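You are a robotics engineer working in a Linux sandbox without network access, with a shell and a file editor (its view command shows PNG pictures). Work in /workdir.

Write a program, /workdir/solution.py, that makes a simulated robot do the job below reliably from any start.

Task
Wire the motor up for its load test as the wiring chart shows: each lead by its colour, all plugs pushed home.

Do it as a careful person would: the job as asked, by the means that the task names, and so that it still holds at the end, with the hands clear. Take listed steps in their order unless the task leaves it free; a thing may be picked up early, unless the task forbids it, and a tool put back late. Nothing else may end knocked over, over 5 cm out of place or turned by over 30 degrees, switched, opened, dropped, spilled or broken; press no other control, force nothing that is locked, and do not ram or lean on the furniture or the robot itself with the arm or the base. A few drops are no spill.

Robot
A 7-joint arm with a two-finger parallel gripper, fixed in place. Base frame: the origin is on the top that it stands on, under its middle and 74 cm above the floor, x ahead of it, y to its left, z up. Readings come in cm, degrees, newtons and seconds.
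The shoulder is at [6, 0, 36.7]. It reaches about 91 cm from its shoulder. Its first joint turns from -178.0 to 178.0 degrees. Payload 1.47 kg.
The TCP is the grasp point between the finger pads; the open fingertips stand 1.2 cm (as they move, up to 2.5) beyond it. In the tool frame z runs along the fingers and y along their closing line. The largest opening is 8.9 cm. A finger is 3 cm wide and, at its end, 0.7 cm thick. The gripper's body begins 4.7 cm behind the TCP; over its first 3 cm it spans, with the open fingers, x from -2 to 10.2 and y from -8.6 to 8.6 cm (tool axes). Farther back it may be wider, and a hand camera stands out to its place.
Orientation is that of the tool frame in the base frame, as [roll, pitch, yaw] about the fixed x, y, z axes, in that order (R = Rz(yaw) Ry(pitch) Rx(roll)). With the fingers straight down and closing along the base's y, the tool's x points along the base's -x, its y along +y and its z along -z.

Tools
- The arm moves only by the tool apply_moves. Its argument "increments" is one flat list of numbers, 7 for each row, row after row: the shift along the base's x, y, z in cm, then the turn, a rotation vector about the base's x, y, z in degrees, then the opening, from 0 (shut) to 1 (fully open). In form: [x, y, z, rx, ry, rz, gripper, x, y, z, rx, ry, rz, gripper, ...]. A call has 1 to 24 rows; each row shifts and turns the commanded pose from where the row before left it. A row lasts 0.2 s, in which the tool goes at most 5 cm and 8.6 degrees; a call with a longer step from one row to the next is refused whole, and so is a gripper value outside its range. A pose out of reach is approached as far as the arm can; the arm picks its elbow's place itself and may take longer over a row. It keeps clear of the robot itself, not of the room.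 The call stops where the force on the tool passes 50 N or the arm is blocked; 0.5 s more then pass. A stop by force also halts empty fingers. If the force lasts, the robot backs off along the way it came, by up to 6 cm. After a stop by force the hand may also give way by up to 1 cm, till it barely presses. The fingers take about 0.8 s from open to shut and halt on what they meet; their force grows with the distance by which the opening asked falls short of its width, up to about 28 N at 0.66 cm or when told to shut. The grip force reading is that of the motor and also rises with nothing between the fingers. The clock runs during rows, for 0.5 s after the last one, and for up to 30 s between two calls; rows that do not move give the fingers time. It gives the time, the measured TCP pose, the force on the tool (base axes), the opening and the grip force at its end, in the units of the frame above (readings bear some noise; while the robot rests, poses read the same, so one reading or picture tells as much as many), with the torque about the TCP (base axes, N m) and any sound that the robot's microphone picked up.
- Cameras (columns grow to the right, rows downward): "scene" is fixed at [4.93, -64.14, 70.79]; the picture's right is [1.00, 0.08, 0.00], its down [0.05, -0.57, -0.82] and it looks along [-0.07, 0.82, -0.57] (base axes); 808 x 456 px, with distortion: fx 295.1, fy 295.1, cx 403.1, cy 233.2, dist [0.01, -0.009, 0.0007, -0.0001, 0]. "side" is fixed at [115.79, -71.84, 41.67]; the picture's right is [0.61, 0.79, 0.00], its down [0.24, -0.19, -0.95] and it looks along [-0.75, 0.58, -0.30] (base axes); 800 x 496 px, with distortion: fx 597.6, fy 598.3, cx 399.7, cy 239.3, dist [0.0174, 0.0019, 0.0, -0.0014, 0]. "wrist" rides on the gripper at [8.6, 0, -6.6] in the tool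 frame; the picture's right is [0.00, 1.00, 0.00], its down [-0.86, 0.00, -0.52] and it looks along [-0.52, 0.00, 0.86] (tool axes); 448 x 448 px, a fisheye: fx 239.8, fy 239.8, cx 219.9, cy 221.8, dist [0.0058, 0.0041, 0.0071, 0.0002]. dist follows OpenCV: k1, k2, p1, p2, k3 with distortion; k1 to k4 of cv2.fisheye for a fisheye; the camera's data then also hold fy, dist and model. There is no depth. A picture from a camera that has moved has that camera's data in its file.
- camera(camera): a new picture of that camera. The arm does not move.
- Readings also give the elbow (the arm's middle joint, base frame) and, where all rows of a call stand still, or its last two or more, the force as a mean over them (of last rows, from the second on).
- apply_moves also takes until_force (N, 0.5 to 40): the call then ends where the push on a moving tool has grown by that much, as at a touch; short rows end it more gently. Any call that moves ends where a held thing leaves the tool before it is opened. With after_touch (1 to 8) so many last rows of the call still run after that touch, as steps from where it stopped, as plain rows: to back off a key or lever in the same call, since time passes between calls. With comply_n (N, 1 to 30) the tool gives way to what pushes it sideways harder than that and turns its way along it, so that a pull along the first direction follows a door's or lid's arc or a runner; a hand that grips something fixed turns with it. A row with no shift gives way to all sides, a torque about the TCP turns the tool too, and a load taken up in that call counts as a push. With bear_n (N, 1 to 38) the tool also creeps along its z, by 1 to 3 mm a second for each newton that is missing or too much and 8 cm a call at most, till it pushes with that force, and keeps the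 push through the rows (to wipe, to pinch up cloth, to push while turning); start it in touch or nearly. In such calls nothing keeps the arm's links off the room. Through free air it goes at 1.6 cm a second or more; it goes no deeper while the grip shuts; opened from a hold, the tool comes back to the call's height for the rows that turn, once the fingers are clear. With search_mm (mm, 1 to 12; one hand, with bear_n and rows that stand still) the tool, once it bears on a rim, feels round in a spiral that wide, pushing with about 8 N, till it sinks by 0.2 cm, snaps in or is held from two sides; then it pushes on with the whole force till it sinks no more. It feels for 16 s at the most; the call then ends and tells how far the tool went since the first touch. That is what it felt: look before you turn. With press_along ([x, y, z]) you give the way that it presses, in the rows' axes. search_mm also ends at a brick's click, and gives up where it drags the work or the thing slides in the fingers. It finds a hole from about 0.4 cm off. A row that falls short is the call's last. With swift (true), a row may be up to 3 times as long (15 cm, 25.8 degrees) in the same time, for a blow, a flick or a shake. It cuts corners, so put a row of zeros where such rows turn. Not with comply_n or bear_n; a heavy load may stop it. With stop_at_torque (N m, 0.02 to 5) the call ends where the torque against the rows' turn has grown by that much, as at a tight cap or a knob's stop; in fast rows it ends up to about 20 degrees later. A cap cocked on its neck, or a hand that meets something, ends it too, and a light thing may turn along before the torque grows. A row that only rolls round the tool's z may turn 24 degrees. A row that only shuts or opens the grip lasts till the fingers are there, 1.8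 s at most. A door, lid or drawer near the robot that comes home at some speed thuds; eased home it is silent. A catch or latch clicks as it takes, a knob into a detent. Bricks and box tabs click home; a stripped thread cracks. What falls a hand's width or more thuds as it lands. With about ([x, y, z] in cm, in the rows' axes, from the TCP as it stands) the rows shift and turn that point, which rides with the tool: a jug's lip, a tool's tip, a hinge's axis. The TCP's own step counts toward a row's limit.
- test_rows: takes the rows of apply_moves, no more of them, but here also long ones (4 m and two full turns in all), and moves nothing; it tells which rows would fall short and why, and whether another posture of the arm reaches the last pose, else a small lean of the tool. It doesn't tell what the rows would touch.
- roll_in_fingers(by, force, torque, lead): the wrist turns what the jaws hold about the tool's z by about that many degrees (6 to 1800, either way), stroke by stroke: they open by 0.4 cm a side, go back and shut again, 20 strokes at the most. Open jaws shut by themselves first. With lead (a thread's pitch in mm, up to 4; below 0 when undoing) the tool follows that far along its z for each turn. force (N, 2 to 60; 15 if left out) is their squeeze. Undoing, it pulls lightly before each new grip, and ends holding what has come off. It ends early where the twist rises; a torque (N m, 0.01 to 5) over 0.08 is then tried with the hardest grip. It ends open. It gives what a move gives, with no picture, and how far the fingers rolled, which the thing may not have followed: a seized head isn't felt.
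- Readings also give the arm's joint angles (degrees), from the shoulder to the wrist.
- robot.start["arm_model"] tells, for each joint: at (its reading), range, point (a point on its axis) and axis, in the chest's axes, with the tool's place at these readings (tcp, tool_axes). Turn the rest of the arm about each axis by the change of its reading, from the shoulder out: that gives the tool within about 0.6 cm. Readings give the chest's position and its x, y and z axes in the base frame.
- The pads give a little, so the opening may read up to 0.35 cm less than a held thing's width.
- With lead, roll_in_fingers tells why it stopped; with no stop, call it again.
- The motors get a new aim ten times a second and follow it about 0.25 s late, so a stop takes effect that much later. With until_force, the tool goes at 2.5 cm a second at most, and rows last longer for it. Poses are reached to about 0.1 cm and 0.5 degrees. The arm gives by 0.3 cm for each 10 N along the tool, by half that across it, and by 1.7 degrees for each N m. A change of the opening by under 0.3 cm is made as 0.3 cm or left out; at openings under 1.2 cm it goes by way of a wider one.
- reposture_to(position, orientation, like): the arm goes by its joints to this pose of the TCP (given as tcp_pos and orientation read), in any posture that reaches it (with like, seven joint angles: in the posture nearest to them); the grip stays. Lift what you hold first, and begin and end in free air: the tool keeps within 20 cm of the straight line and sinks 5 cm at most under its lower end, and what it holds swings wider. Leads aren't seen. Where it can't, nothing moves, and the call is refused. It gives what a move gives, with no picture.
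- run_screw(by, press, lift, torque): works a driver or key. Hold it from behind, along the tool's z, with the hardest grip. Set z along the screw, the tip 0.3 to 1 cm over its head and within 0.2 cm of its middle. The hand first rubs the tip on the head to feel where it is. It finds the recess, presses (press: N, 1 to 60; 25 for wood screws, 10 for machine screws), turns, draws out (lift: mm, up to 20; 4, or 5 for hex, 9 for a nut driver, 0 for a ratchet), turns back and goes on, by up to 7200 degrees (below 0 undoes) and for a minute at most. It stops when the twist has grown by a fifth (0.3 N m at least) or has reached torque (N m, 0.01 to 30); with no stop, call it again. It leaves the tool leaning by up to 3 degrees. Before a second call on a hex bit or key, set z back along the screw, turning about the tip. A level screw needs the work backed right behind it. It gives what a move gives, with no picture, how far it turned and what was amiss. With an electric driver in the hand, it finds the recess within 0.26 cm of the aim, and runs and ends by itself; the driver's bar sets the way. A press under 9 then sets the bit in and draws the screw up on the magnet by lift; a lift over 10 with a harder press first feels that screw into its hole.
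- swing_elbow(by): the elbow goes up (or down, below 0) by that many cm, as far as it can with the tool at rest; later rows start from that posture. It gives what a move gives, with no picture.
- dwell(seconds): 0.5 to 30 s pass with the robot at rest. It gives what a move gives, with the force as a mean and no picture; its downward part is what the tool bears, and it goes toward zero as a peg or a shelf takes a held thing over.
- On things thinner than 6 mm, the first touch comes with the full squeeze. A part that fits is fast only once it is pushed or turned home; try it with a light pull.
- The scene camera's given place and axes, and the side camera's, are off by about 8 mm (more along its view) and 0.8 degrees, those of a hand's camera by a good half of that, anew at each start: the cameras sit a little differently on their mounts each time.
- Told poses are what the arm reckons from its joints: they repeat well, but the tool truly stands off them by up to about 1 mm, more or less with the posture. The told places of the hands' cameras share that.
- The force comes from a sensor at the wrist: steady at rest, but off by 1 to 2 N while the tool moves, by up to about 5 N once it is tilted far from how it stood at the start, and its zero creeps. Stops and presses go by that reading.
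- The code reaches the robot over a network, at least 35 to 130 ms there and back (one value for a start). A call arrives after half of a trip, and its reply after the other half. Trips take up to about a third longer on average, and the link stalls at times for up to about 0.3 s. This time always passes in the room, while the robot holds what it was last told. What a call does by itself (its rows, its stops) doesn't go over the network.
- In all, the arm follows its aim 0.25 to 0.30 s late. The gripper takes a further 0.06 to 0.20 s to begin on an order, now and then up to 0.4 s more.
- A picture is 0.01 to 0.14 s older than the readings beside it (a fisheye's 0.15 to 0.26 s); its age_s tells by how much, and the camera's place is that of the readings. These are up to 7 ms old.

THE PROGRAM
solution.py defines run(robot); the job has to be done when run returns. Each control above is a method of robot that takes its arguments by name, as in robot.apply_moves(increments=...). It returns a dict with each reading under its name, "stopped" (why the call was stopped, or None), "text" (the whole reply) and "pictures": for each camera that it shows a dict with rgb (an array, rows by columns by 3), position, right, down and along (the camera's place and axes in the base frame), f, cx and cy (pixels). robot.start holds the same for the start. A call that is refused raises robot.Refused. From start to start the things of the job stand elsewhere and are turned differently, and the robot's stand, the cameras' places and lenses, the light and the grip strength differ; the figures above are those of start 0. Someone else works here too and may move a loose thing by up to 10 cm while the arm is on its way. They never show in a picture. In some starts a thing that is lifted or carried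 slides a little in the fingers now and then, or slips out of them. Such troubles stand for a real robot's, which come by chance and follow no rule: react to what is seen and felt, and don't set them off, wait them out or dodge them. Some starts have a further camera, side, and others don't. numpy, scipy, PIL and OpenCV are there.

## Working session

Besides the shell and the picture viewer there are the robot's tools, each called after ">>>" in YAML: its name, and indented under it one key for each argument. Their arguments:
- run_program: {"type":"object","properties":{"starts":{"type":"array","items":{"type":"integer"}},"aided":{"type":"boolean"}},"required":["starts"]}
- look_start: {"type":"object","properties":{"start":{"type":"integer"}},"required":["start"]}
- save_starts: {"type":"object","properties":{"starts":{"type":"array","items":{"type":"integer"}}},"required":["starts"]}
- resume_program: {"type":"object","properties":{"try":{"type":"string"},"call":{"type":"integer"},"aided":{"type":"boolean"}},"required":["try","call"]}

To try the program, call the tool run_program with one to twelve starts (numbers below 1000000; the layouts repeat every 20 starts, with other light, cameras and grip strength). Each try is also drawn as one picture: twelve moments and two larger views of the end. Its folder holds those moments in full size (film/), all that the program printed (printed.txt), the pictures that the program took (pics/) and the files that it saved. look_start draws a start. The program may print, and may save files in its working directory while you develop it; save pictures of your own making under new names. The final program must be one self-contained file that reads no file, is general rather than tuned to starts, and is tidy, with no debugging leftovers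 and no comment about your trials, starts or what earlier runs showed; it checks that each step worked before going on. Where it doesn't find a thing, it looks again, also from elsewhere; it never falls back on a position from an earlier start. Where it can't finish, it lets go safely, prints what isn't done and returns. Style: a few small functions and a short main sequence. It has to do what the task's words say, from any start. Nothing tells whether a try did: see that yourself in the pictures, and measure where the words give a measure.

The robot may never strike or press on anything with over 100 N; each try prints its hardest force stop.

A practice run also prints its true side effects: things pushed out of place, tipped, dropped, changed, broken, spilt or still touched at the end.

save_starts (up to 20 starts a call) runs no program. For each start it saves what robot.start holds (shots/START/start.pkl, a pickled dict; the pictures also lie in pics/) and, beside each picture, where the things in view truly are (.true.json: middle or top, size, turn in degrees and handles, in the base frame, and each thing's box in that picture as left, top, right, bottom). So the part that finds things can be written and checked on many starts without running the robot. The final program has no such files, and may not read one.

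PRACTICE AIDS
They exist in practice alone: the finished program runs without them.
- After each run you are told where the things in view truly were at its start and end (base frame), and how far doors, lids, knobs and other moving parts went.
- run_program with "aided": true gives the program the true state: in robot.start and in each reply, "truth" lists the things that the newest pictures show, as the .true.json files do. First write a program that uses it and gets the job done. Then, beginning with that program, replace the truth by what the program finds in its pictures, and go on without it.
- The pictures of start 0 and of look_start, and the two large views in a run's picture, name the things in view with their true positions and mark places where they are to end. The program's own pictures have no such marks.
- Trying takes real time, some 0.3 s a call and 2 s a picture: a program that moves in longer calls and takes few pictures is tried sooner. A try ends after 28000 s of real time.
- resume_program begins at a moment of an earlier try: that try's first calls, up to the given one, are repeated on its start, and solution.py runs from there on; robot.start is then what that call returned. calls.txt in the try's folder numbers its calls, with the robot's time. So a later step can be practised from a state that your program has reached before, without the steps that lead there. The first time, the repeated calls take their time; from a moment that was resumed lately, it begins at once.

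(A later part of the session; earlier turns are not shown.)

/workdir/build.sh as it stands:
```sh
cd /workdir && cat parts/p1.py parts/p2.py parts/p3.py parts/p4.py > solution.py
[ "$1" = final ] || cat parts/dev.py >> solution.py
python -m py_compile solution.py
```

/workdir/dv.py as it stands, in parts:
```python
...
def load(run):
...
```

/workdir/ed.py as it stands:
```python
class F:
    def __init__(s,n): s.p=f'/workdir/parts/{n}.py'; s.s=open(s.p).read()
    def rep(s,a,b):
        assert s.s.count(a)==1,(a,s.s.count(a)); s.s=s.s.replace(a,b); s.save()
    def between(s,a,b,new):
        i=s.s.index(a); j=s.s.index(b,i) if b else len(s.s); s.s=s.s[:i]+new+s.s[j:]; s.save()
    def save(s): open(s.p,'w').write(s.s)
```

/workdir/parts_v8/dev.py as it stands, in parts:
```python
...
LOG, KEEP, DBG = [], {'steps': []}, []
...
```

View /workdir/view/b.png

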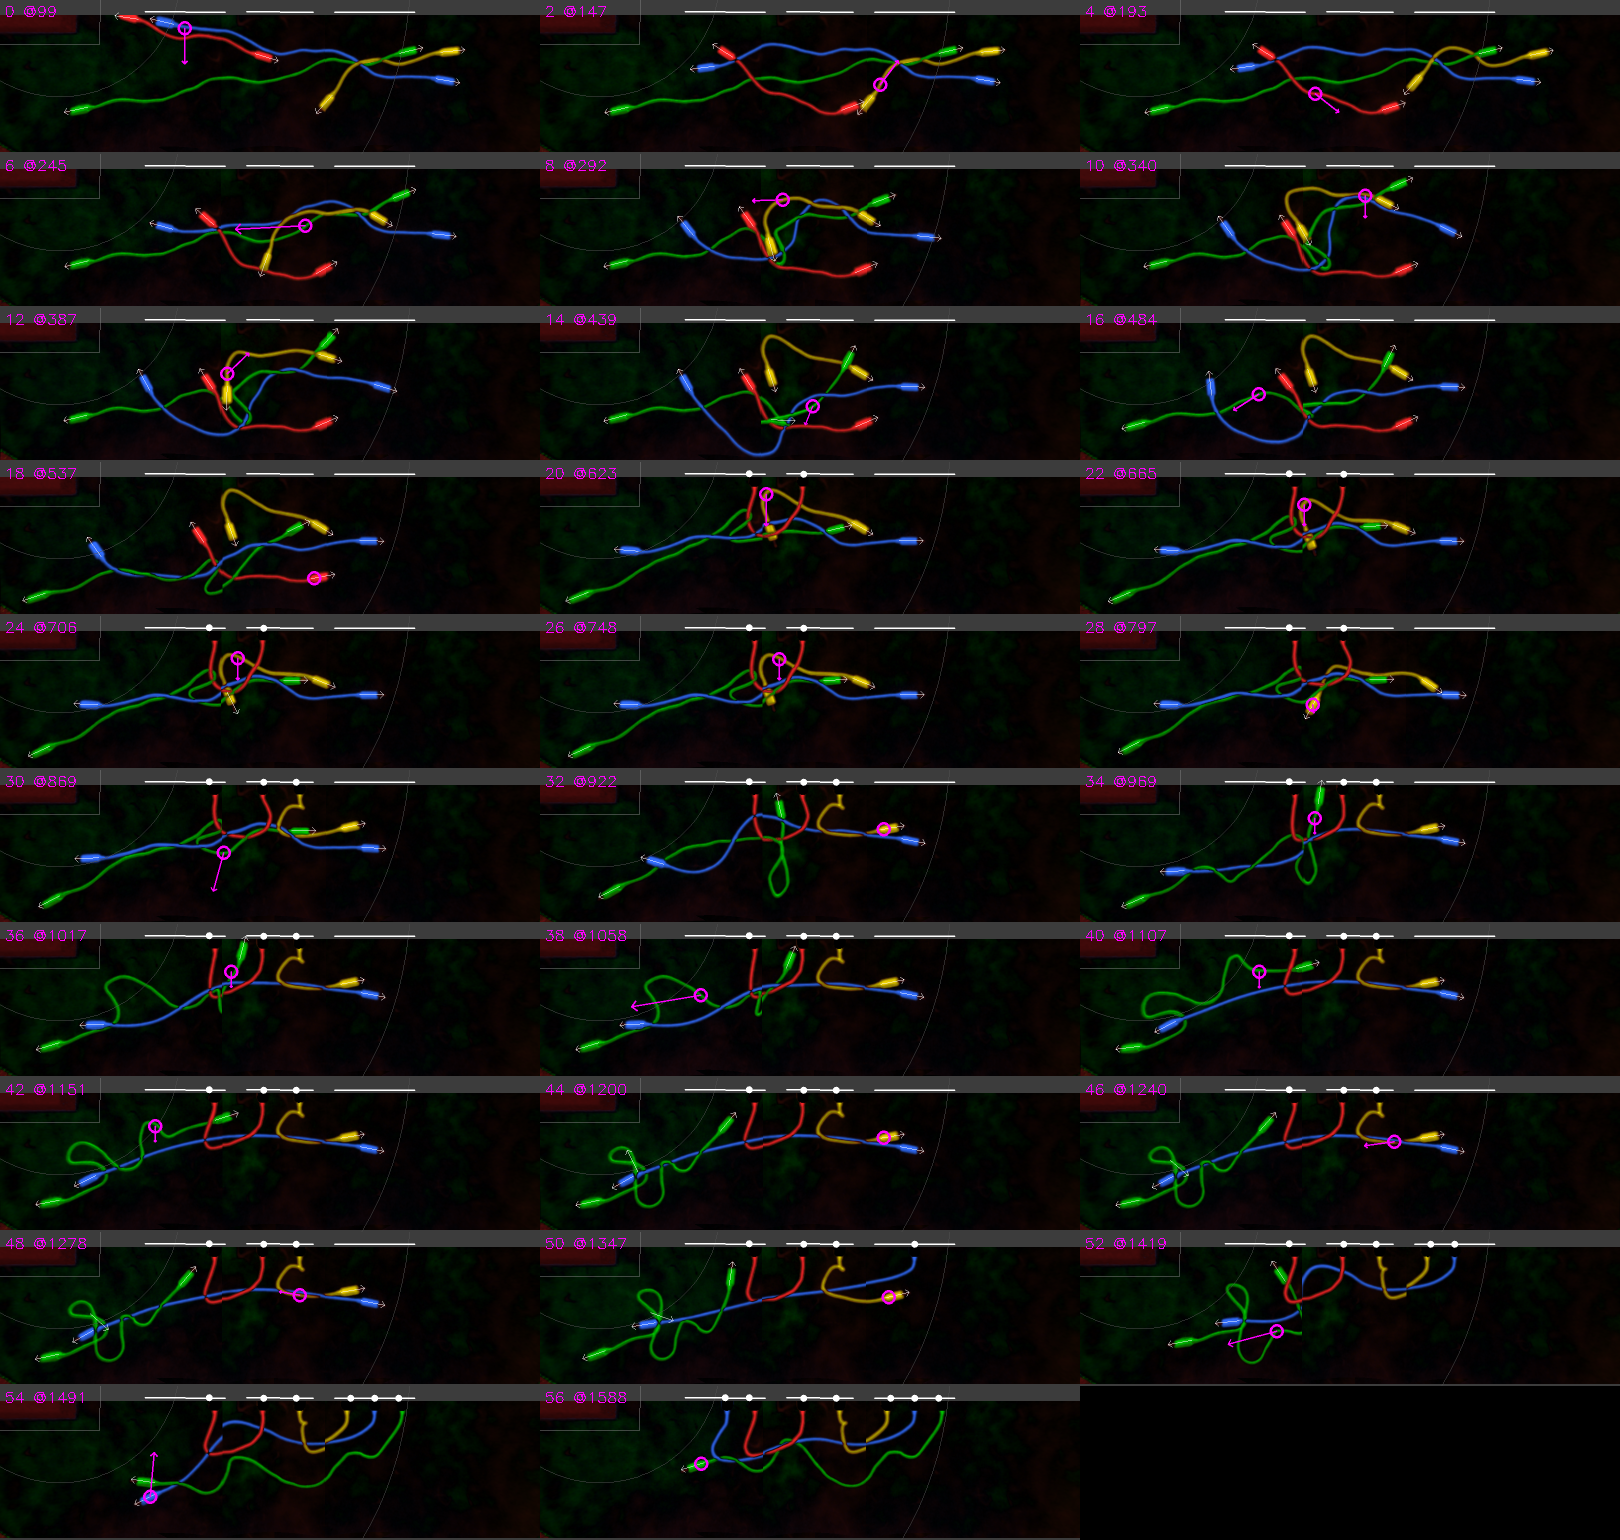

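```bash
cd /workdir && grep -n -B3 -A3 "missed" runs/029_start126/dbg.txt | head -70; grep -E "poke|PLANE" runs/029_start126/dbg.txt
```

```text
4-[121] GRIP red rake ('supply', 'L') cost 9.64 [27.84, -5.77, 2.33] [179.29, -0.0, -42.0] n 0
5-[143] GRIP red rake ('supply', 'L') cost 11.0 [30.77, -6.28, 2.33] [179.29, -0.0, -42.0] n 0
6-[165] GRIP blue drag ('motor', 'N') cost 9.22 [73.03, -17.59, 2.5] [-4.23, -0.0, 0.0] n 0
7:[175] TROUBLE the fingers missed the lead
8-[187] GRIP red rake ('supply', 'L') cost 12.34 [24.74, -4.51, 2.6] [179.29, -20.0, -42.0] n 0
9-[209] GRIP blue drag ('motor', 'N') cost 10.54 [70.0, -16.78, 2.5] [159.21, -0.0, 0.0] n 0
10:[219] TROUBLE the fingers missed the lead
11-[231] GRIP red drag ('supply', 'L') cost 13.22 [40.04, -9.2, 2.5] [147.2, -0.0, 0.0] n 0
12-[240]   gap 0.29
13-[257] GRIP green drag ('supply', 'E') cost 10.65 [21.65, -15.29, 2.5] [177.47, -0.0, 0.0] n 0
14-[267]   gap 0.32
15-[284] GRIP blue drag ('motor', 'N') cost 11.9 [67.27, -15.67, 2.5] [163.7, -0.0, 0.0] n 0
16:[294] TROUBLE the fingers missed the lead
17-[307] GRIP blue drag ('motor', 'N') cost 13.21 [64.13, -15.24, 2.5] [-4.6, -0.0, 0.0] n 0
18:[317] TROUBLE the fingers missed the lead
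19-[330] GRIP blue drag ('motor', 'N') cost 14.48 [61.38, -15.35, 2.5] [10.95, -0.0, 0.0] n 0
20:[340] TROUBLE the fingers missed the lead
21-[353] GRIP blue drag ('motor', 'N') cost 15.78 [58.3, -15.91, 2.5] [3.23, -0.0, 0.0] n 0
22-[362]   gap 0.11
23-[380] GRIP red plug_in ('meter', 'IN') cost 0 [50.91, -23.88, 2.93] [-13.84, 17.0, 0.0] n 0
--
55-[610]   fit plugs_in_sockets red [-0.29, -0.02, 0.0, 0.4, -0.02] 0.01
56-[610]   fit plugs_in_sockets yellow [-0.21, 0.0, -0.0, 0.49, -0.03] 0.03
57-[610] GRIP green drag ('motor', 'E') cost 8.61 [62.31, -14.42, 2.5] [148.79, -0.0, 0.0] n 3
58:[620] TROUBLE the fingers missed the lead
59-[633]   fit plugs_in_sockets red [-0.19, 0.02, -0.0, -0.16, -0.01] 0.01
60-[633]   fit plugs_in_sockets red [-0.29, -0.02, 0.0, 0.35, -0.03] 0.01
61-[633]   fit plugs_in_sockets yellow [-0.21, 0.01, -0.0, -0.26, -0.02] 0.02
--
64-[654]   fit plugs_in_sockets red [-0.28, -0.02, 0.0, 0.24, -0.03] 0.01
65-[654]   fit plugs_in_sockets yellow [-0.23, 0.02, -0.0, -0.2, -0.01] 0.03
66-[654] GRIP green drag ('motor', 'E') cost 13.62 [41.27, -8.0, 2.5] [172.51, -0.0, 0.0] n 3
67:[664] TROUBLE the fingers missed the lead
68-[676]   fit plugs_in_sockets red [-0.18, 0.0, -0.0, 0.15, -0.01] 0.01
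69-[676]   fit plugs_in_sockets red [-0.29, -0.03, 0.0, 0.51, -0.02] 0.01
70-[676]   fit plugs_in_sockets yellow [-0.21, 0.0, -0.0, 0.21, -0.02] 0.02
[39] PLANE [0.08, 0.26, 0.43, -0.21]
[403]   poke False F 10.35 d 0.14
[410]   poke False F 10.35 d 0.13
[418]   poke False F 10.43 d 0.15
[426]   poke False F 11.17 d 0.14
[434]   poke False F 11.17 d 0.14
[442]   poke False F 11.15 d 0.13
[456]   poke True F 13.78 d 1.7
[553]   poke True F 20.09 d 1.65
[595]   poke True F 12.78 d 1.17
[720]   poke False F 9.76 d 0.08
[729]   poke False F 10.63 d 0.07
[737]   poke False F 10.63 d 0.07
[754]   poke True F 13.88 d 1.66
[792]   poke False F 10.75 d -0.1
[800]   poke False F 10.75 d -0.12
[808]   poke False F 11.08 d -0.11
[825]   poke True F 15.74 d 1.51
[863]   poke False F 11.47 d 0.11
[872]   poke False F 11.47 d 0.11
[880]   poke False F 11.23 d 0.1
[897]   poke True F 14.36 d 1.65
[965]   poke True F 13.24 d 1.16
[1006]   poke True F 16.23 d 1.4
```

```bash
cd /workdir && cat > t28.py <<'EOF'
import pickle,glob,sys,numpy as np
for pat in sys.argv[1:]:
  for d in sorted(glob.glob(f'/workdir/runs/{pat}_start*'),key=lambda d:int(d.split('start')[1])):
    try: LOG,KEEP=pickle.load(open(d+'/log.pkl','rb'))
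    except Exception: continue
    if 'plane' not in KEEP: continue
    T=[(r['tcp_pos'],r['contact_force'],bool(r['stopped'])) for n,name,k,r in LOG[:70] if k.get('until_force')==3 and abs(k['increments'][2]+0.148)<0.01 and r['stopped']]
    P=np.array([t[0] for t in T])-[0,0,2.5]
    res=P[:,2]-np.c_[P[:,:2],np.ones(len(P))]@KEEP['plane']
    print(d.split('/')[-1],' '.join(f'({p[0]:.0f},{p[1]:.0f}) {p[2]:.2f} F{t[1][2]:.0f}' for p,t in zip(P,T)),'| slope deg',np.degrees(KEEP['plane'][:2]).round(2),'res',abs(res).max().round(2),'rise',KEEP['mount'][6].round(2))
EOF
python t28.py 025 026 027 029
```

```text
Traceback (most recent call last):
  File "/workdir/t28.py", line 10, in <module>
    print(d.split('/')[-1],' '.join(f'({p[0]:.0f},{p[1]:.0f}) {p[2]:.2f} F{t[1][2]:.0f}' for p,t in zip(P,T)),'| slope deg',np.degrees(KEEP['plane'][:2]).round(2),'res',abs(res).max().round(2),'rise',KEEP['mount'][6].round(2))
                                                                                                                                                                                                        ~~~~~~~~~~~~~^^^
IndexError: index 6 is out of bounds for axis 0 with size 6
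```

```bash
cd /workdir && sed -i "s/KEEP\['mount'\]\[6\]/np.r_[KEEP['mount'],0][6]/" t28.py && python t28.py 025 026 027 029
```

```text
026_start26 (35,-17) -0.38 F1 (36,-26) -0.43 F0 (64,-25) -0.65 F0 (69,-14) -0.68 F0 | slope deg [-0.49  0.15] res 0.01 rise 0.0
026_start42 (21,-25) -0.05 F1 (14,-31) -0.06 F0 (38,-53) -0.06 F1 (48,-41) -0.08 F1 | slope deg [-0.04 -0.01] res 0.01 rise 0.0
026_start43 (24,-22) -0.06 F0 (15,-32) -0.07 F0 (39,-54) -0.07 F-0 (45,-42) -0.08 F1 | slope deg [-0.02  0.01] res 0.01 rise 0.0
026_start47 (31,-11) -0.07 F1 (34,-22) -0.06 F0 (65,-18) -0.05 F1 (68,-10) -0.05 F0 | slope deg [ 0.03 -0.03] res 0.0 rise 0.0
026_start50 (33,-24) -0.05 F1 (35,-36) -0.03 F1 (61,-35) -0.02 F0 (67,-25) -0.02 F1 | slope deg [ 0.04 -0.06] res 0.0 rise 0.0
026_start54 (30,-23) 0.00 F0 (32,-30) 0.02 F0 (68,-30) 0.05 F1 (63,-20) 0.08 F1 | slope deg [0.09 0.1 ] res 0.01 rise 0.0
026_start56 (36,-21) -0.11 F0 (30,-36) -0.11 F1 (62,-35) -0.14 F0 (66,-24) -0.15 F0 | slope deg [-0.06  0.01] res 0.0 rise 0.0
026_start59 (30,-15) -0.04 F0 (36,-27) -0.05 F0 (67,-21) -0.02 F0 (62,-18) -0.05 F1 | slope deg [0.02 0.02] res 0.02 rise 0.0
027_start60 (29,-18) -0.05 F-0 (35,-31) -0.05 F0 (67,-29) -0.05 F1 (65,-22) -0.06 F0 | slope deg [-0.01 -0.02] res 0.0 rise -0.16
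027_start61 (30,-22) -0.04 F0 (36,-32) -0.04 F0 (62,-31) -0.05 F1 (68,-20) -0.03 F1 | slope deg [0.   0.06] res 0.01 rise -0.1
027_start64 (37,-22) -0.03 F1 (32,-36) -0.05 F1 (64,-29) -0.03 F1 (66,-27) -0.03 F1 | slope deg [0.02 0.08] res 0.0 rise -0.12
027_start65 (33,-27) -0.07 F0 (36,-36) -0.04 F0 (62,-35) -0.09 F1 (66,-21) -0.08 F0 | slope deg [-0.05 -0.03] res 0.02 rise -0.15
027_start68 (32,-19) -0.10 F1 (37,-31) -0.09 F0 (63,-30) -0.09 F1 (69,-18) -0.09 F1 | slope deg [ 0.01 -0.02] res 0.0 rise -0.21
027_start69 (35,-14) -0.03 F0 (36,-26) -0.02 F1 (62,-24) 0.00 F0 (62,-13) 0.00 F0 | slope deg [ 0.06 -0.02] res 0.0 rise -0.14
027_start71 (37,-23) -0.02 F0 (37,-32) -0.06 F0 (63,-31) -0.07 F0 (63,-23) -0.07 F0 | slope deg [-0.07  0.14] res 0.01 rise -0.16
027_start72 (33,-12) -0.06 F1 (38,-17) -0.06 F1 (69,-16) -0.09 F1 (63,-5) -0.08 F1 | slope deg [-0.05  0.01] res 0.0 rise -0.23
027_start73 (32,-22) -0.08 F0 (32,-25) -0.07 F0 (68,-25) -0.08 F0 (68,-22) -0.08 F0 | slope deg [-0.01 -0.1 ] res 0.0 rise -0.27
027_start75 (37,-18) -0.08 F1 (38,-31) -0.08 F0 (63,-30) -0.09 F1 (70,-22) -0.09 F0 | slope deg [-0.02  0.  ] res 0.0 rise -0.18
027_start77 (30,-22) 0.00 F1 (30,-25) -0.01 F-0 (68,-24) 0.01 F0 (68,-22) 0.00 F1 | slope deg [0.01 0.04] res 0.01 rise -0.16
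027_start78 (35,-18) -0.07 F1 (36,-31) -0.05 F1 (67,-30) -0.05 F0 (68,-17) -0.06 F0 | slope deg [ 0.01 -0.07] res 0.0 rise -0.22
029_start120 (31,-18) -0.08 F0 (37,-33) -0.04 F1 (67,-29) -0.05 F0 (66,-22) -0.06 F1 | slope deg [ 0.01 -0.14] res 0.0 rise -0.18
029_start122 (21,-26) -0.06 F0 (15,-32) -0.05 F1 (38,-54) -0.05 F0 (47,-43) -0.04 F1 | slope deg [ 0.02 -0.  ] res 0.01 rise -0.21
029_start123 (24,-23) -0.06 F0 (15,-32) -0.04 F1 (39,-54) -0.05 F1 (45,-42) -0.03 F1 | slope deg [ 0.02 -0.01] res 0.01 rise -0.24
029_start126 (34,-16) -0.04 F1 (35,-25) -0.05 F1 (63,-24) -0.04 F1 (68,-13) 0.57 F1 | slope deg [0.5  1.79] res 0.14 rise -0.01
029_start131 (36,-22) -0.03 F0 (36,-31) -0.03 F0 (62,-30) -0.03 F0 (62,-22) -0.03 F0 | slope deg [-0. -0.] res 0.0 rise -0.15
029_start142 (21,-26) -0.08 F1 (14,-32) -0.06 F1 (38,-54) -0.06 F1 (43,-48) -0.05 F1 | slope deg [-0.01 -0.05] res 0.01 rise -0.14
029_start143 (23,-23) -0.04 F0 (15,-32) -0.03 F0 (38,-54) -0.04 F1 (45,-42) -0.05 F1 | slope deg [-0.05 -0.02] res 0.0 rise -0.11
029_start146 (35,-18) -0.09 F1 (36,-27) -0.05 F0 (64,-24) -0.07 F0 (69,-14) -0.07 F0 | slope deg [ 0.02 -0.12] res 0.01 rise -0.17
029_start163 (24,-23) -0.06 F-0 (15,-31) -0.04 F-0 (38,-53) -0.02 F0 (45,-42) -0.03 F0 | slope deg [-0.01 -0.08] res 0.0 rise -0.16
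029_start183 (23,-23) -0.05 F0 (15,-32) -0.07 F1 (38,-54) -0.05 F1 (45,-42) -0.09 F0 | slope deg [-0.05 -0.03] res 0.02 rise -0.17
```

```bash
cd /workdir && python - <<'EOF'
from ed import F
f=F('p1'); f.rep("from itertools import product","from itertools import combinations, product")
f=F('p2')
f.rep("""    touches = np.array(touches)
    arm.bench_plane += np.linalg.lstsq(touches * [1, 1, 0] + UP, touches[:, 2], rcond=None)[0]
""","""    # One touch may have come down on a cable, so the most level plane through three of them counts.
    planes = [np.linalg.lstsq(three * [1, 1, 0] + UP, three[:, 2], rcond=None)[0]
              for three in np.array(list(combinations(touches, 3)))]
    arm.bench_plane += min(planes, key=lambda plane: np.hypot(*plane[:2]))
""")
EOF
cat > t29.py <<'EOF'
import pickle,glob,sys,numpy as np
from itertools import combinations
UP=np.array([0,0,1.])
for d in ['026_start26','027_start77','027_start73','029_start126','029_start142','029_start120']:
    LOG,KEEP=pickle.load(open(f'runs/{d}/log.pkl','rb'))
    touches=[np.array(r['tcp_pos'])-2.5*UP for n,name,k,r in LOG[:70] if k.get('until_force')==3 and abs(k['increments'][2]+0.148)<0.01 and r['stopped']]
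    planes = [np.linalg.lstsq(three * [1, 1, 0] + UP, three[:, 2], rcond=None)[0] for three in np.array(list(combinations(touches, 3)))]
    p=min(planes, key=lambda plane: np.hypot(*plane[:2]))
    Q=np.array([[30,-5,1],[70,-5,1],[30,-30,1],[70,-30,1]])
    print(d,(Q@KEEP['plane']).round(2),(Q@p).round(2))
EOF
python t29.py; sh build.sh final; cp solution.py v9final.py; wc -l solution.py; awk 'length>120' solution.py | wc -l; grep -n -i -E "dbg|pickle|open\(|truth|start [0-9]" solution.py; python -m pyflakes solution.py 2>&1 | head
```

```text
026_start26 [-0.31 -0.66 -0.38 -0.72] [-0.36 -0.68 -0.39 -0.7 ]
027_start77 [ 0.01  0.02 -0.01  0.  ] [ 0.06  0.06 -0.03 -0.03]
027_start73 [-0.11 -0.11 -0.06 -0.07] [-0.08 -0.08 -0.08 -0.08]
029_start126 [ 0.4   0.74 -0.39 -0.04] [-0.03 -0.02 -0.06 -0.04]
029_start142 [-0.09 -0.1  -0.07 -0.08] [-0.02  0.01 -0.04 -0.01]
029_start120 [-0.11 -0.1  -0.05 -0.04] [-0.1  -0.08 -0.06 -0.05]
1012 solution.py
0
python3.13: No module named pyflakes
```

>>> run_program:
  starts: [200,201,202,203,204,205,206,207,208,209]

```text
start 200: the program ran to its end; ended at 1892 s after 835 calls; force stops 0; side effects: none; picture: runs/030_start200/film.png
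truly, at the start (base frame, cm): red test lead middle [33.2, -12.0, 0.3]; red test plug middle [18.9, -7.8, 0.7], turned 175.0 degrees; red test plug middle [47.5, -16.2, 0.7], turned 125.0 degrees; yellow test lead middle [70.2, -17.7, 0.6]; yellow test plug middle [58.9, -25.6, 0.7], turned 51.0 degrees; yellow test plug middle [84.6, -14.8, 0.7], turned 157.0 degrees; blue test lead middle [55.0, -15.1, 0.3]; blue test plug middle [26.2, -9.1, 0.7], turned 139.0 degrees; blue test plug middle [83.6, -20.8, 0.7], turned -159.0 degrees; green test lead middle [42.8, -20.8, 0.3]; green test plug middle [9.4, -26.7, 0.7], turned -155.0 degrees; green test plug middle [76.2, -14.8, 0.7], turned 14.0 degrees
truly, at the end (base frame, cm): red test lead middle [41.0, -16.1, 3.8]; red test plug middle [35.8, -7.8, 4.2], turned 0.0 degrees; red test plug middle [46.8, -7.8, 4.2], turned 0.0 degrees; yellow test lead middle [59.8, -16.0, 3.2]; yellow test plug middle [53.2, -7.8, 4.2], turned -15.0 degrees; yellow test plug middle [64.2, -7.8, 4.2], turned -147.0 degrees; blue test lead middle [52.1, -16.9, 1.4]; blue test plug middle [31.0, -7.8, 4.2], turned 44.0 degrees; blue test plug middle [69.0, -7.8, 4.2], turned -148.0 degrees; green test lead middle [49.9, -20.3, 1.6]; green test plug middle [26.2, -7.9, 4.2], turned 33.0 degrees; green test plug middle [73.8, -7.8, 4.2], turned -116.0 degrees
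All eight plugs are home.

start 201: the program ran to its end; ended at 1275 s after 591 calls; force stops 0; side effects: none; picture: runs/030_start201/film.png
truly, at the start (base frame, cm): red test lead middle [37.4, -15.2, 0.5]; red test plug middle [23.0, -18.6, 0.7], turned 43.0 degrees; red test plug middle [51.6, -10.6, 0.7], turned 50.0 degrees; yellow test lead middle [55.3, -17.4, 0.5]; yellow test plug middle [40.5, -19.5, 0.7], turned 5.0 degrees; yellow test plug middle [70.0, -15.4, 0.8], turned 93.0 degrees; blue test lead middle [54.6, -19.7, 0.3]; blue test plug middle [25.7, -14.2, 0.7], turned -128.0 degrees; blue test plug middle [83.4, -25.3, 0.7], turned 94.0 degrees; green test lead middle [48.9, -21.1, 0.3]; green test plug middle [15.7, -27.8, 0.7], turned 158.0 degrees; green test plug middle [82.1, -14.4, 0.7], turned 131.0 degrees
truly, at the end (base frame, cm): red test lead middle [39.8, -15.8, 3.1]; red test plug middle [35.8, -7.8, 4.2], turned 35.0 degrees; red test plug middle [46.8, -7.8, 4.2], turned -170.0 degrees; yellow test lead middle [59.8, -16.0, 3.3]; yellow test plug middle [53.2, -7.8, 4.2], turned 124.0 degrees; yellow test plug middle [64.2, -7.8, 4.2], turned -165.0 degrees; blue test lead middle [52.4, -18.7, 1.8]; blue test plug middle [31.0, -7.8, 4.2], turned 15.0 degrees; blue test plug middle [69.0, -7.8, 4.2], turned -154.0 degrees; green test lead middle [49.3, -19.9, 1.4]; green test plug middle [26.2, -7.8, 4.2], turned 28.0 degrees; green test plug middle [73.8, -7.8, 4.2], turned -163.0 degrees
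All eight plugs are home.

start 202: the program ran to its end; ended at 2373 s after 1034 calls; force stops 0; side effects: none; picture: runs/030_start202/film.png
truly, at the start (base frame, cm): red test lead middle [28.2, -10.9, 0.3]; red test plug middle [20.5, 1.8, 0.7], turned 118.0 degrees; red test plug middle [36.3, -23.4, 0.7], turned 88.0 degrees; yellow test lead middle [41.8, -39.9, 0.5]; yellow test plug middle [30.3, -30.5, 0.7], turned -36.0 degrees; yellow test plug middle [52.8, -50.0, 0.7], turned -160.0 degrees; blue test lead middle [42.3, -31.7, 0.3]; blue test plug middle [22.3, -10.2, 0.7], turned 140.0 degrees; blue test plug middle [62.3, -53.2, 0.7], turned 118.0 degrees; green test lead middle [38.5, -37.1, 0.3]; green test plug middle [17.1, -10.8, 0.7], turned 163.0 degrees; green test plug middle [60.0, -63.3, 0.7], turned 156.0 degrees
truly, at the end (base frame, cm): red test lead middle [31.5, -25.5, 2.8]; red test plug middle [33.9, -16.7, 4.2], turned -27.0 degrees; red test plug middle [41.7, -24.5, 4.2], turned 165.0 degrees; yellow test lead middle [45.1, -39.4, 3.3]; yellow test plug middle [46.3, -29.0, 4.2], turned 16.0 degrees; yellow test plug middle [54.0, -36.8, 4.2], turned 118.0 degrees; blue test lead middle [36.9, -34.0, 1.6]; blue test plug middle [30.5, -13.3, 4.2], turned -13.0 degrees; blue test plug middle [57.4, -40.1, 4.2], turned -164.0 degrees; green test lead middle [35.0, -35.9, 1.4]; green test plug middle [27.2, -9.9, 4.2], turned 125.0 degrees; green test plug middle [60.8, -43.5, 4.2], turned 156.0 degrees
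Trouble: the fingers did not get all the way down
Trouble: the fingers did not get all the way down
Trouble: the fingers did not get all the way down
Trouble: the fingers did not get all the way down
All eight plugs are home.

start 203: the program ran to its end; ended at 1579 s after 756 calls; force stops 0; side effects: none; picture: runs/030_start203/film.png
truly, at the start (base frame, cm): red test lead middle [26.5, -11.1, 0.3]; red test plug middle [20.9, 2.7, 0.7], turned 127.0 degrees; red test plug middle [32.2, -24.9, 0.7], turned 71.0 degrees; yellow test lead middle [48.9, -38.7, 0.3]; yellow test plug middle [39.4, -27.2, 0.7], turned 165.0 degrees; yellow test plug middle [58.3, -50.2, 0.7], turned 117.0 degrees; blue test lead middle [33.3, -34.3, 0.3]; blue test plug middle [17.1, -10.0, 0.7], turned 78.0 degrees; blue test plug middle [49.7, -57.0, 0.7], turned -136.0 degrees; green test lead middle [36.4, -39.9, 0.3]; green test plug middle [12.2, -16.0, 0.7], turned 141.0 degrees; green test plug middle [60.5, -63.6, 0.7], turned 179.0 degrees
truly, at the end (base frame, cm): red test lead middle [31.2, -25.4, 3.3]; red test plug middle [34.0, -16.7, 4.2], turned 164.0 degrees; red test plug middle [41.7, -24.5, 4.2], turned 156.0 degrees; yellow test lead middle [45.2, -39.5, 3.3]; yellow test plug middle [46.3, -29.0, 4.2], turned 132.0 degrees; yellow test plug middle [54.0, -36.8, 4.2], turned -142.0 degrees; blue test lead middle [35.6, -35.6, 1.7]; blue test plug middle [30.6, -13.3, 4.2], turned 40.0 degrees; blue test plug middle [57.4, -40.1, 4.2], turned 148.0 degrees; green test lead middle [35.7, -35.3, 1.6]; green test plug middle [27.1, -10.0, 4.2], turned 73.0 degrees; green test plug middle [60.8, -43.5, 4.2], turned 128.0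 degrees
Trouble: the red plug did not go in
All eight plugs are home.

start 204: the program ran to its end; ended at 1053 s after 509 calls; force stops 0; side effects: none; picture: runs/030_start204/film.png
truly, at the start (base frame, cm): red test lead middle [32.3, -21.1, 0.3]; red test plug middle [17.6, -23.0, 0.7], turned -158.0 degrees; red test plug middle [47.1, -19.1, 0.7], turned 147.0 degrees; yellow test lead middle [69.4, -23.1, 0.3]; yellow test plug middle [54.5, -24.8, 0.7], turned -137.0 degrees; yellow test plug middle [84.1, -21.4, 0.7], turned 174.0 degrees; blue test lead middle [47.6, -22.7, 0.3]; blue test plug middle [18.9, -28.9, 0.7], turned -162.0 degrees; blue test plug middle [76.3, -16.5, 0.7], turned 174.0 degrees; green test lead middle [38.3, -33.2, 0.3]; green test plug middle [4.4, -32.0, 0.7], turned -149.0 degrees; green test plug middle [72.2, -34.4, 0.7], turned -159.0 degrees
truly, at the end (base frame, cm): red test lead middle [40.1, -21.0, 3.3]; red test plug middle [35.8, -12.8, 4.2], turned -24.0 degrees; red test plug middle [46.8, -12.8, 4.2], turned -172.0 degrees; yellow test lead middle [59.8, -21.0, 3.4]; yellow test plug middle [53.2, -12.8, 4.2], turned -180.0 degrees; yellow test plug middle [64.2, -12.8, 4.2], turned -69.0 degrees; blue test lead middle [48.0, -23.1, 1.8]; blue test plug middle [31.0, -12.8, 4.2], turned 19.0 degrees; blue test plug middle [69.0, -12.8, 4.2], turned -153.0 degrees; green test lead middle [49.6, -25.8, 1.4]; green test plug middle [26.2, -12.8, 4.2], turned 159.0 degrees; green test plug middle [73.8, -12.8, 4.2], turned -173.0 degrees
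All eight plugs are home.

start 205: the program ran to its end; ended at 1246 s after 581 calls; force stops 0; side effects: none; picture: runs/030_start205/film.png
truly, at the start (base frame, cm): red test lead middle [37.8, -25.7, 0.5]; red test plug middle [24.0, -20.4, 0.7], turned -22.0 degrees; red test plug middle [52.1, -28.0, 0.7], turned 10.0 degrees; yellow test lead middle [69.3, -14.8, 0.4]; yellow test plug middle [54.9, -19.4, 0.7], turned 167.0 degrees; yellow test plug middle [83.4, -10.5, 0.7], turned 151.0 degrees; blue test lead middle [52.7, -31.4, 0.3]; blue test plug middle [23.3, -31.4, 0.7], turned -168.0 degrees; blue test plug middle [82.1, -31.4, 0.7], turned 167.0 degrees; green test lead middle [39.9, -25.7, 0.3]; green test plug middle [6.1, -26.9, 0.7], turned 127.0 degrees; green test plug middle [73.8, -25.7, 0.7], turned -113.0 degrees
truly, at the end (base frame, cm): red test lead middle [42.4, -20.3, 2.6]; red test plug middle [35.8, -12.8, 4.2], turned -158.0 degrees; red test plug middle [46.8, -12.8, 4.2], turned 38.0 degrees; yellow test lead middle [58.7, -21.0, 3.7]; yellow test plug middle [53.2, -12.8, 4.2], turned 140.0 degrees; yellow test plug middle [64.2, -12.8, 4.2], turned -166.0 degrees; blue test lead middle [50.4, -24.7, 1.6]; blue test plug middle [31.0, -12.8, 4.2], turned 39.0 degrees; blue test plug middle [69.0, -12.8, 4.2], turned -31.0 degrees; green test lead middle [48.5, -23.6, 1.5]; green test plug middle [26.2, -12.8, 4.2], turned 150.0 degrees; green test plug middle [73.8, -12.8, 4.2], turned -173.0 degrees
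All eight plugs are home.

start 206: the program ran to its end; ended at 1796 s after 811 calls; force stops 0; side effects: none; picture: runs/030_start206/film.png
truly, at the start (base frame, cm): red test lead middle [31.9, -4.4, 0.3]; red test plug middle [17.4, -1.1, 0.7], turned -178.0 degrees; red test plug middle [46.4, -7.6, 0.7], turned 127.0 degrees; yellow test lead middle [69.1, -11.8, 0.4]; yellow test plug middle [54.5, -12.7, 0.7], turned 11.0 degrees; yellow test plug middle [83.9, -12.0, 0.7], turned 136.0 degrees; blue test lead middle [57.4, -14.8, 0.3]; blue test plug middle [28.9, -8.6, 0.7], turned -144.0 degrees; blue test plug middle [86.4, -18.9, 0.7], turned 161.0 degrees; green test lead middle [40.6, -13.4, 0.3]; green test plug middle [6.7, -15.6, 0.7], turned -161.0 degrees; green test plug middle [74.3, -10.9, 0.7], turned 3.0 degrees
truly, at the end (base frame, cm): red test lead middle [43.9, -9.4, 2.9]; red test plug middle [35.8, -2.8, 4.2], turned 33.0 degrees; red test plug middle [46.8, -2.8, 4.2], turned 97.0 degrees; yellow test lead middle [55.8, -9.2, 3.4]; yellow test plug middle [53.2, -2.8, 4.2], turned 8.0 degrees; yellow test plug middle [64.2, -2.8, 4.2], turned -153.0 degrees; blue test lead middle [50.5, -14.6, 1.6]; blue test plug middle [31.0, -2.8, 4.2], turned 39.0 degrees; blue test plug middle [69.0, -2.8, 4.2], turned -74.0 degrees; green test lead middle [48.1, -14.3, 1.5]; green test plug middle [26.2, -2.8, 4.2], turned -15.0 degrees; green test plug middle [73.8, -2.8, 4.2], turned -90.0 degrees
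Trouble: the lead is caught
All eight plugs are home.

start 207: the program ran to its end; ended at 1341 s after 605 calls; force stops 0; side effects: none; picture: runs/030_start207/film.png
truly, at the start (base frame, cm): red test lead middle [41.3, -4.3, 0.3]; red test plug middle [27.0, -8.7, 0.7], turned -148.0 degrees; red test plug middle [55.5, 0.1, 0.7], turned 156.0 degrees; yellow test lead middle [61.0, -4.9, 0.3]; yellow test plug middle [46.2, -6.9, 0.7], turned -136.0 degrees; yellow test plug middle [75.7, -2.9, 0.7], turned 175.0 degrees; blue test lead middle [55.1, -13.0, 0.3]; blue test plug middle [25.7, -12.7, 0.7], turned -175.0 degrees; blue test plug middle [84.5, -13.3, 0.7], turned 161.0 degrees; green test lead middle [40.3, -18.3, 0.3]; green test plug middle [6.7, -14.2, 0.7], turned -153.0 degrees; green test plug middle [74.0, -22.3, 0.7], turned -163.0 degrees
truly, at the end (base frame, cm): red test lead middle [40.2, -5.9, 2.8]; red test plug middle [35.8, 2.2, 4.2], turned 30.0 degrees; red test plug middle [46.8, 2.2, 4.2], turned -36.0 degrees; yellow test lead middle [59.6, -6.0, 3.6]; yellow test plug middle [53.2, 2.2, 4.2], turned 0.0 degrees; yellow test plug middle [64.2, 2.2, 4.2], turned -85.0 degrees; blue test lead middle [52.1, -9.1, 1.6]; blue test plug middle [31.0, 2.2, 4.2], turned 135.0 degrees; blue test plug middle [69.0, 2.2, 4.2], turned -166.0 degrees; green test lead middle [48.9, -10.0, 1.5]; green test plug middle [26.2, 2.2, 4.2], turned 175.0 degrees; green test plug middle [73.8, 2.2, 4.2], turned -101.0 degrees
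All eight plugs are home.

start 208: the program ran to its end; ended at 1994 s after 886 calls; force stops 0; side effects: none; picture: runs/030_start208/film.png
truly, at the start (base frame, cm): red test lead middle [40.8, -12.7, 0.5]; red test plug middle [26.5, -16.2, 0.7], turned 135.0 degrees; red test plug middle [54.9, -7.8, 0.7], turned 172.0 degrees; yellow test lead middle [64.0, -9.5, 0.3]; yellow test plug middle [49.1, -10.7, 0.7], turned -134.0 degrees; yellow test plug middle [78.8, -8.3, 0.7], turned -174.0 degrees; blue test lead middle [49.3, -12.6, 0.3]; blue test plug middle [19.9, -12.1, 0.7], turned -178.0 degrees; blue test plug middle [78.7, -13.1, 0.7], turned -175.0 degrees; green test lead middle [42.2, -22.4, 0.3]; green test plug middle [8.3, -23.6, 0.7], turned -145.0 degrees; green test plug middle [76.0, -21.2, 0.7], turned -155.0 degrees
truly, at the end (base frame, cm): red test lead middle [40.1, -16.0, 3.4]; red test plug middle [35.8, -7.8, 4.2], turned 102.0 degrees; red test plug middle [46.8, -7.8, 4.2], turned -171.0 degrees; yellow test lead middle [59.9, -16.0, 3.4]; yellow test plug middle [53.2, -7.8, 4.2], turned 59.0 degrees; yellow test plug middle [64.2, -7.8, 4.2], turned -171.0 degrees; blue test lead middle [52.5, -17.4, 1.5]; blue test plug middle [31.0, -7.8, 4.2], turned 107.0 degrees; blue test plug middle [69.0, -7.8, 4.2], turned -86.0 degrees; green test lead middle [49.3, -20.7, 1.5]; green test plug middle [26.2, -7.8, 4.2], turned 39.0 degrees; green test plug middle [73.8, -7.8, 4.2], turned -165.0 degrees
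Trouble: the fingers did not get all the way down
Trouble: the fingers did not get all the way down
Trouble: the fingers did not get all the way down
All eight plugs are home.

start 209: the program ran to its end; ended at 1199 s after 550 calls; force stops 0; side effects: none; picture: runs/030_start209/film.png
truly, at the start (base frame, cm): red test lead middle [41.7, -8.0, 0.3]; red test plug middle [27.1, -11.2, 0.7], turned -153.0 degrees; red test plug middle [56.2, -4.8, 0.7], turned 152.0 degrees; yellow test lead middle [61.0, -7.4, 0.3]; yellow test plug middle [46.1, -7.7, 0.7], turned -143.0 degrees; yellow test plug middle [75.9, -7.1, 0.7], turned 169.0 degrees; blue test lead middle [51.4, -19.9, 0.3]; blue test plug middle [22.1, -21.5, 0.7], turned -171.0 degrees; blue test plug middle [80.8, -18.3, 0.7], turned 165.0 degrees; green test lead middle [54.6, -15.1, 0.3]; green test plug middle [20.7, -15.6, 0.7], turned -146.0 degrees; green test plug middle [88.5, -14.6, 0.7], turned -156.0 degrees
truly, at the end (base frame, cm): red test lead middle [41.4, -11.1, 3.8]; red test plug middle [35.8, -2.8, 4.2], turned 0.0 degrees; red test plug middle [46.8, -2.8, 4.2], turned 0.0 degrees; yellow test lead middle [60.0, -10.9, 3.2]; yellow test plug middle [53.2, -2.8, 4.2], turned 38.0 degrees; yellow test plug middle [64.2, -2.8, 4.2], turned -138.0 degrees; blue test lead middle [51.6, -14.8, 1.7]; blue test plug middle [31.0, -2.9, 4.2], turned 21.0 degrees; blue test plug middle [69.0, -2.8, 4.2], turned -61.0 degrees; green test lead middle [50.6, -15.6, 1.4]; green test plug middle [26.2, -2.9, 4.2], turned 101.0 degrees; green test plug middle [73.8, -2.8, 4.2], turned -153.0 degrees
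All eight plugs are home.
```

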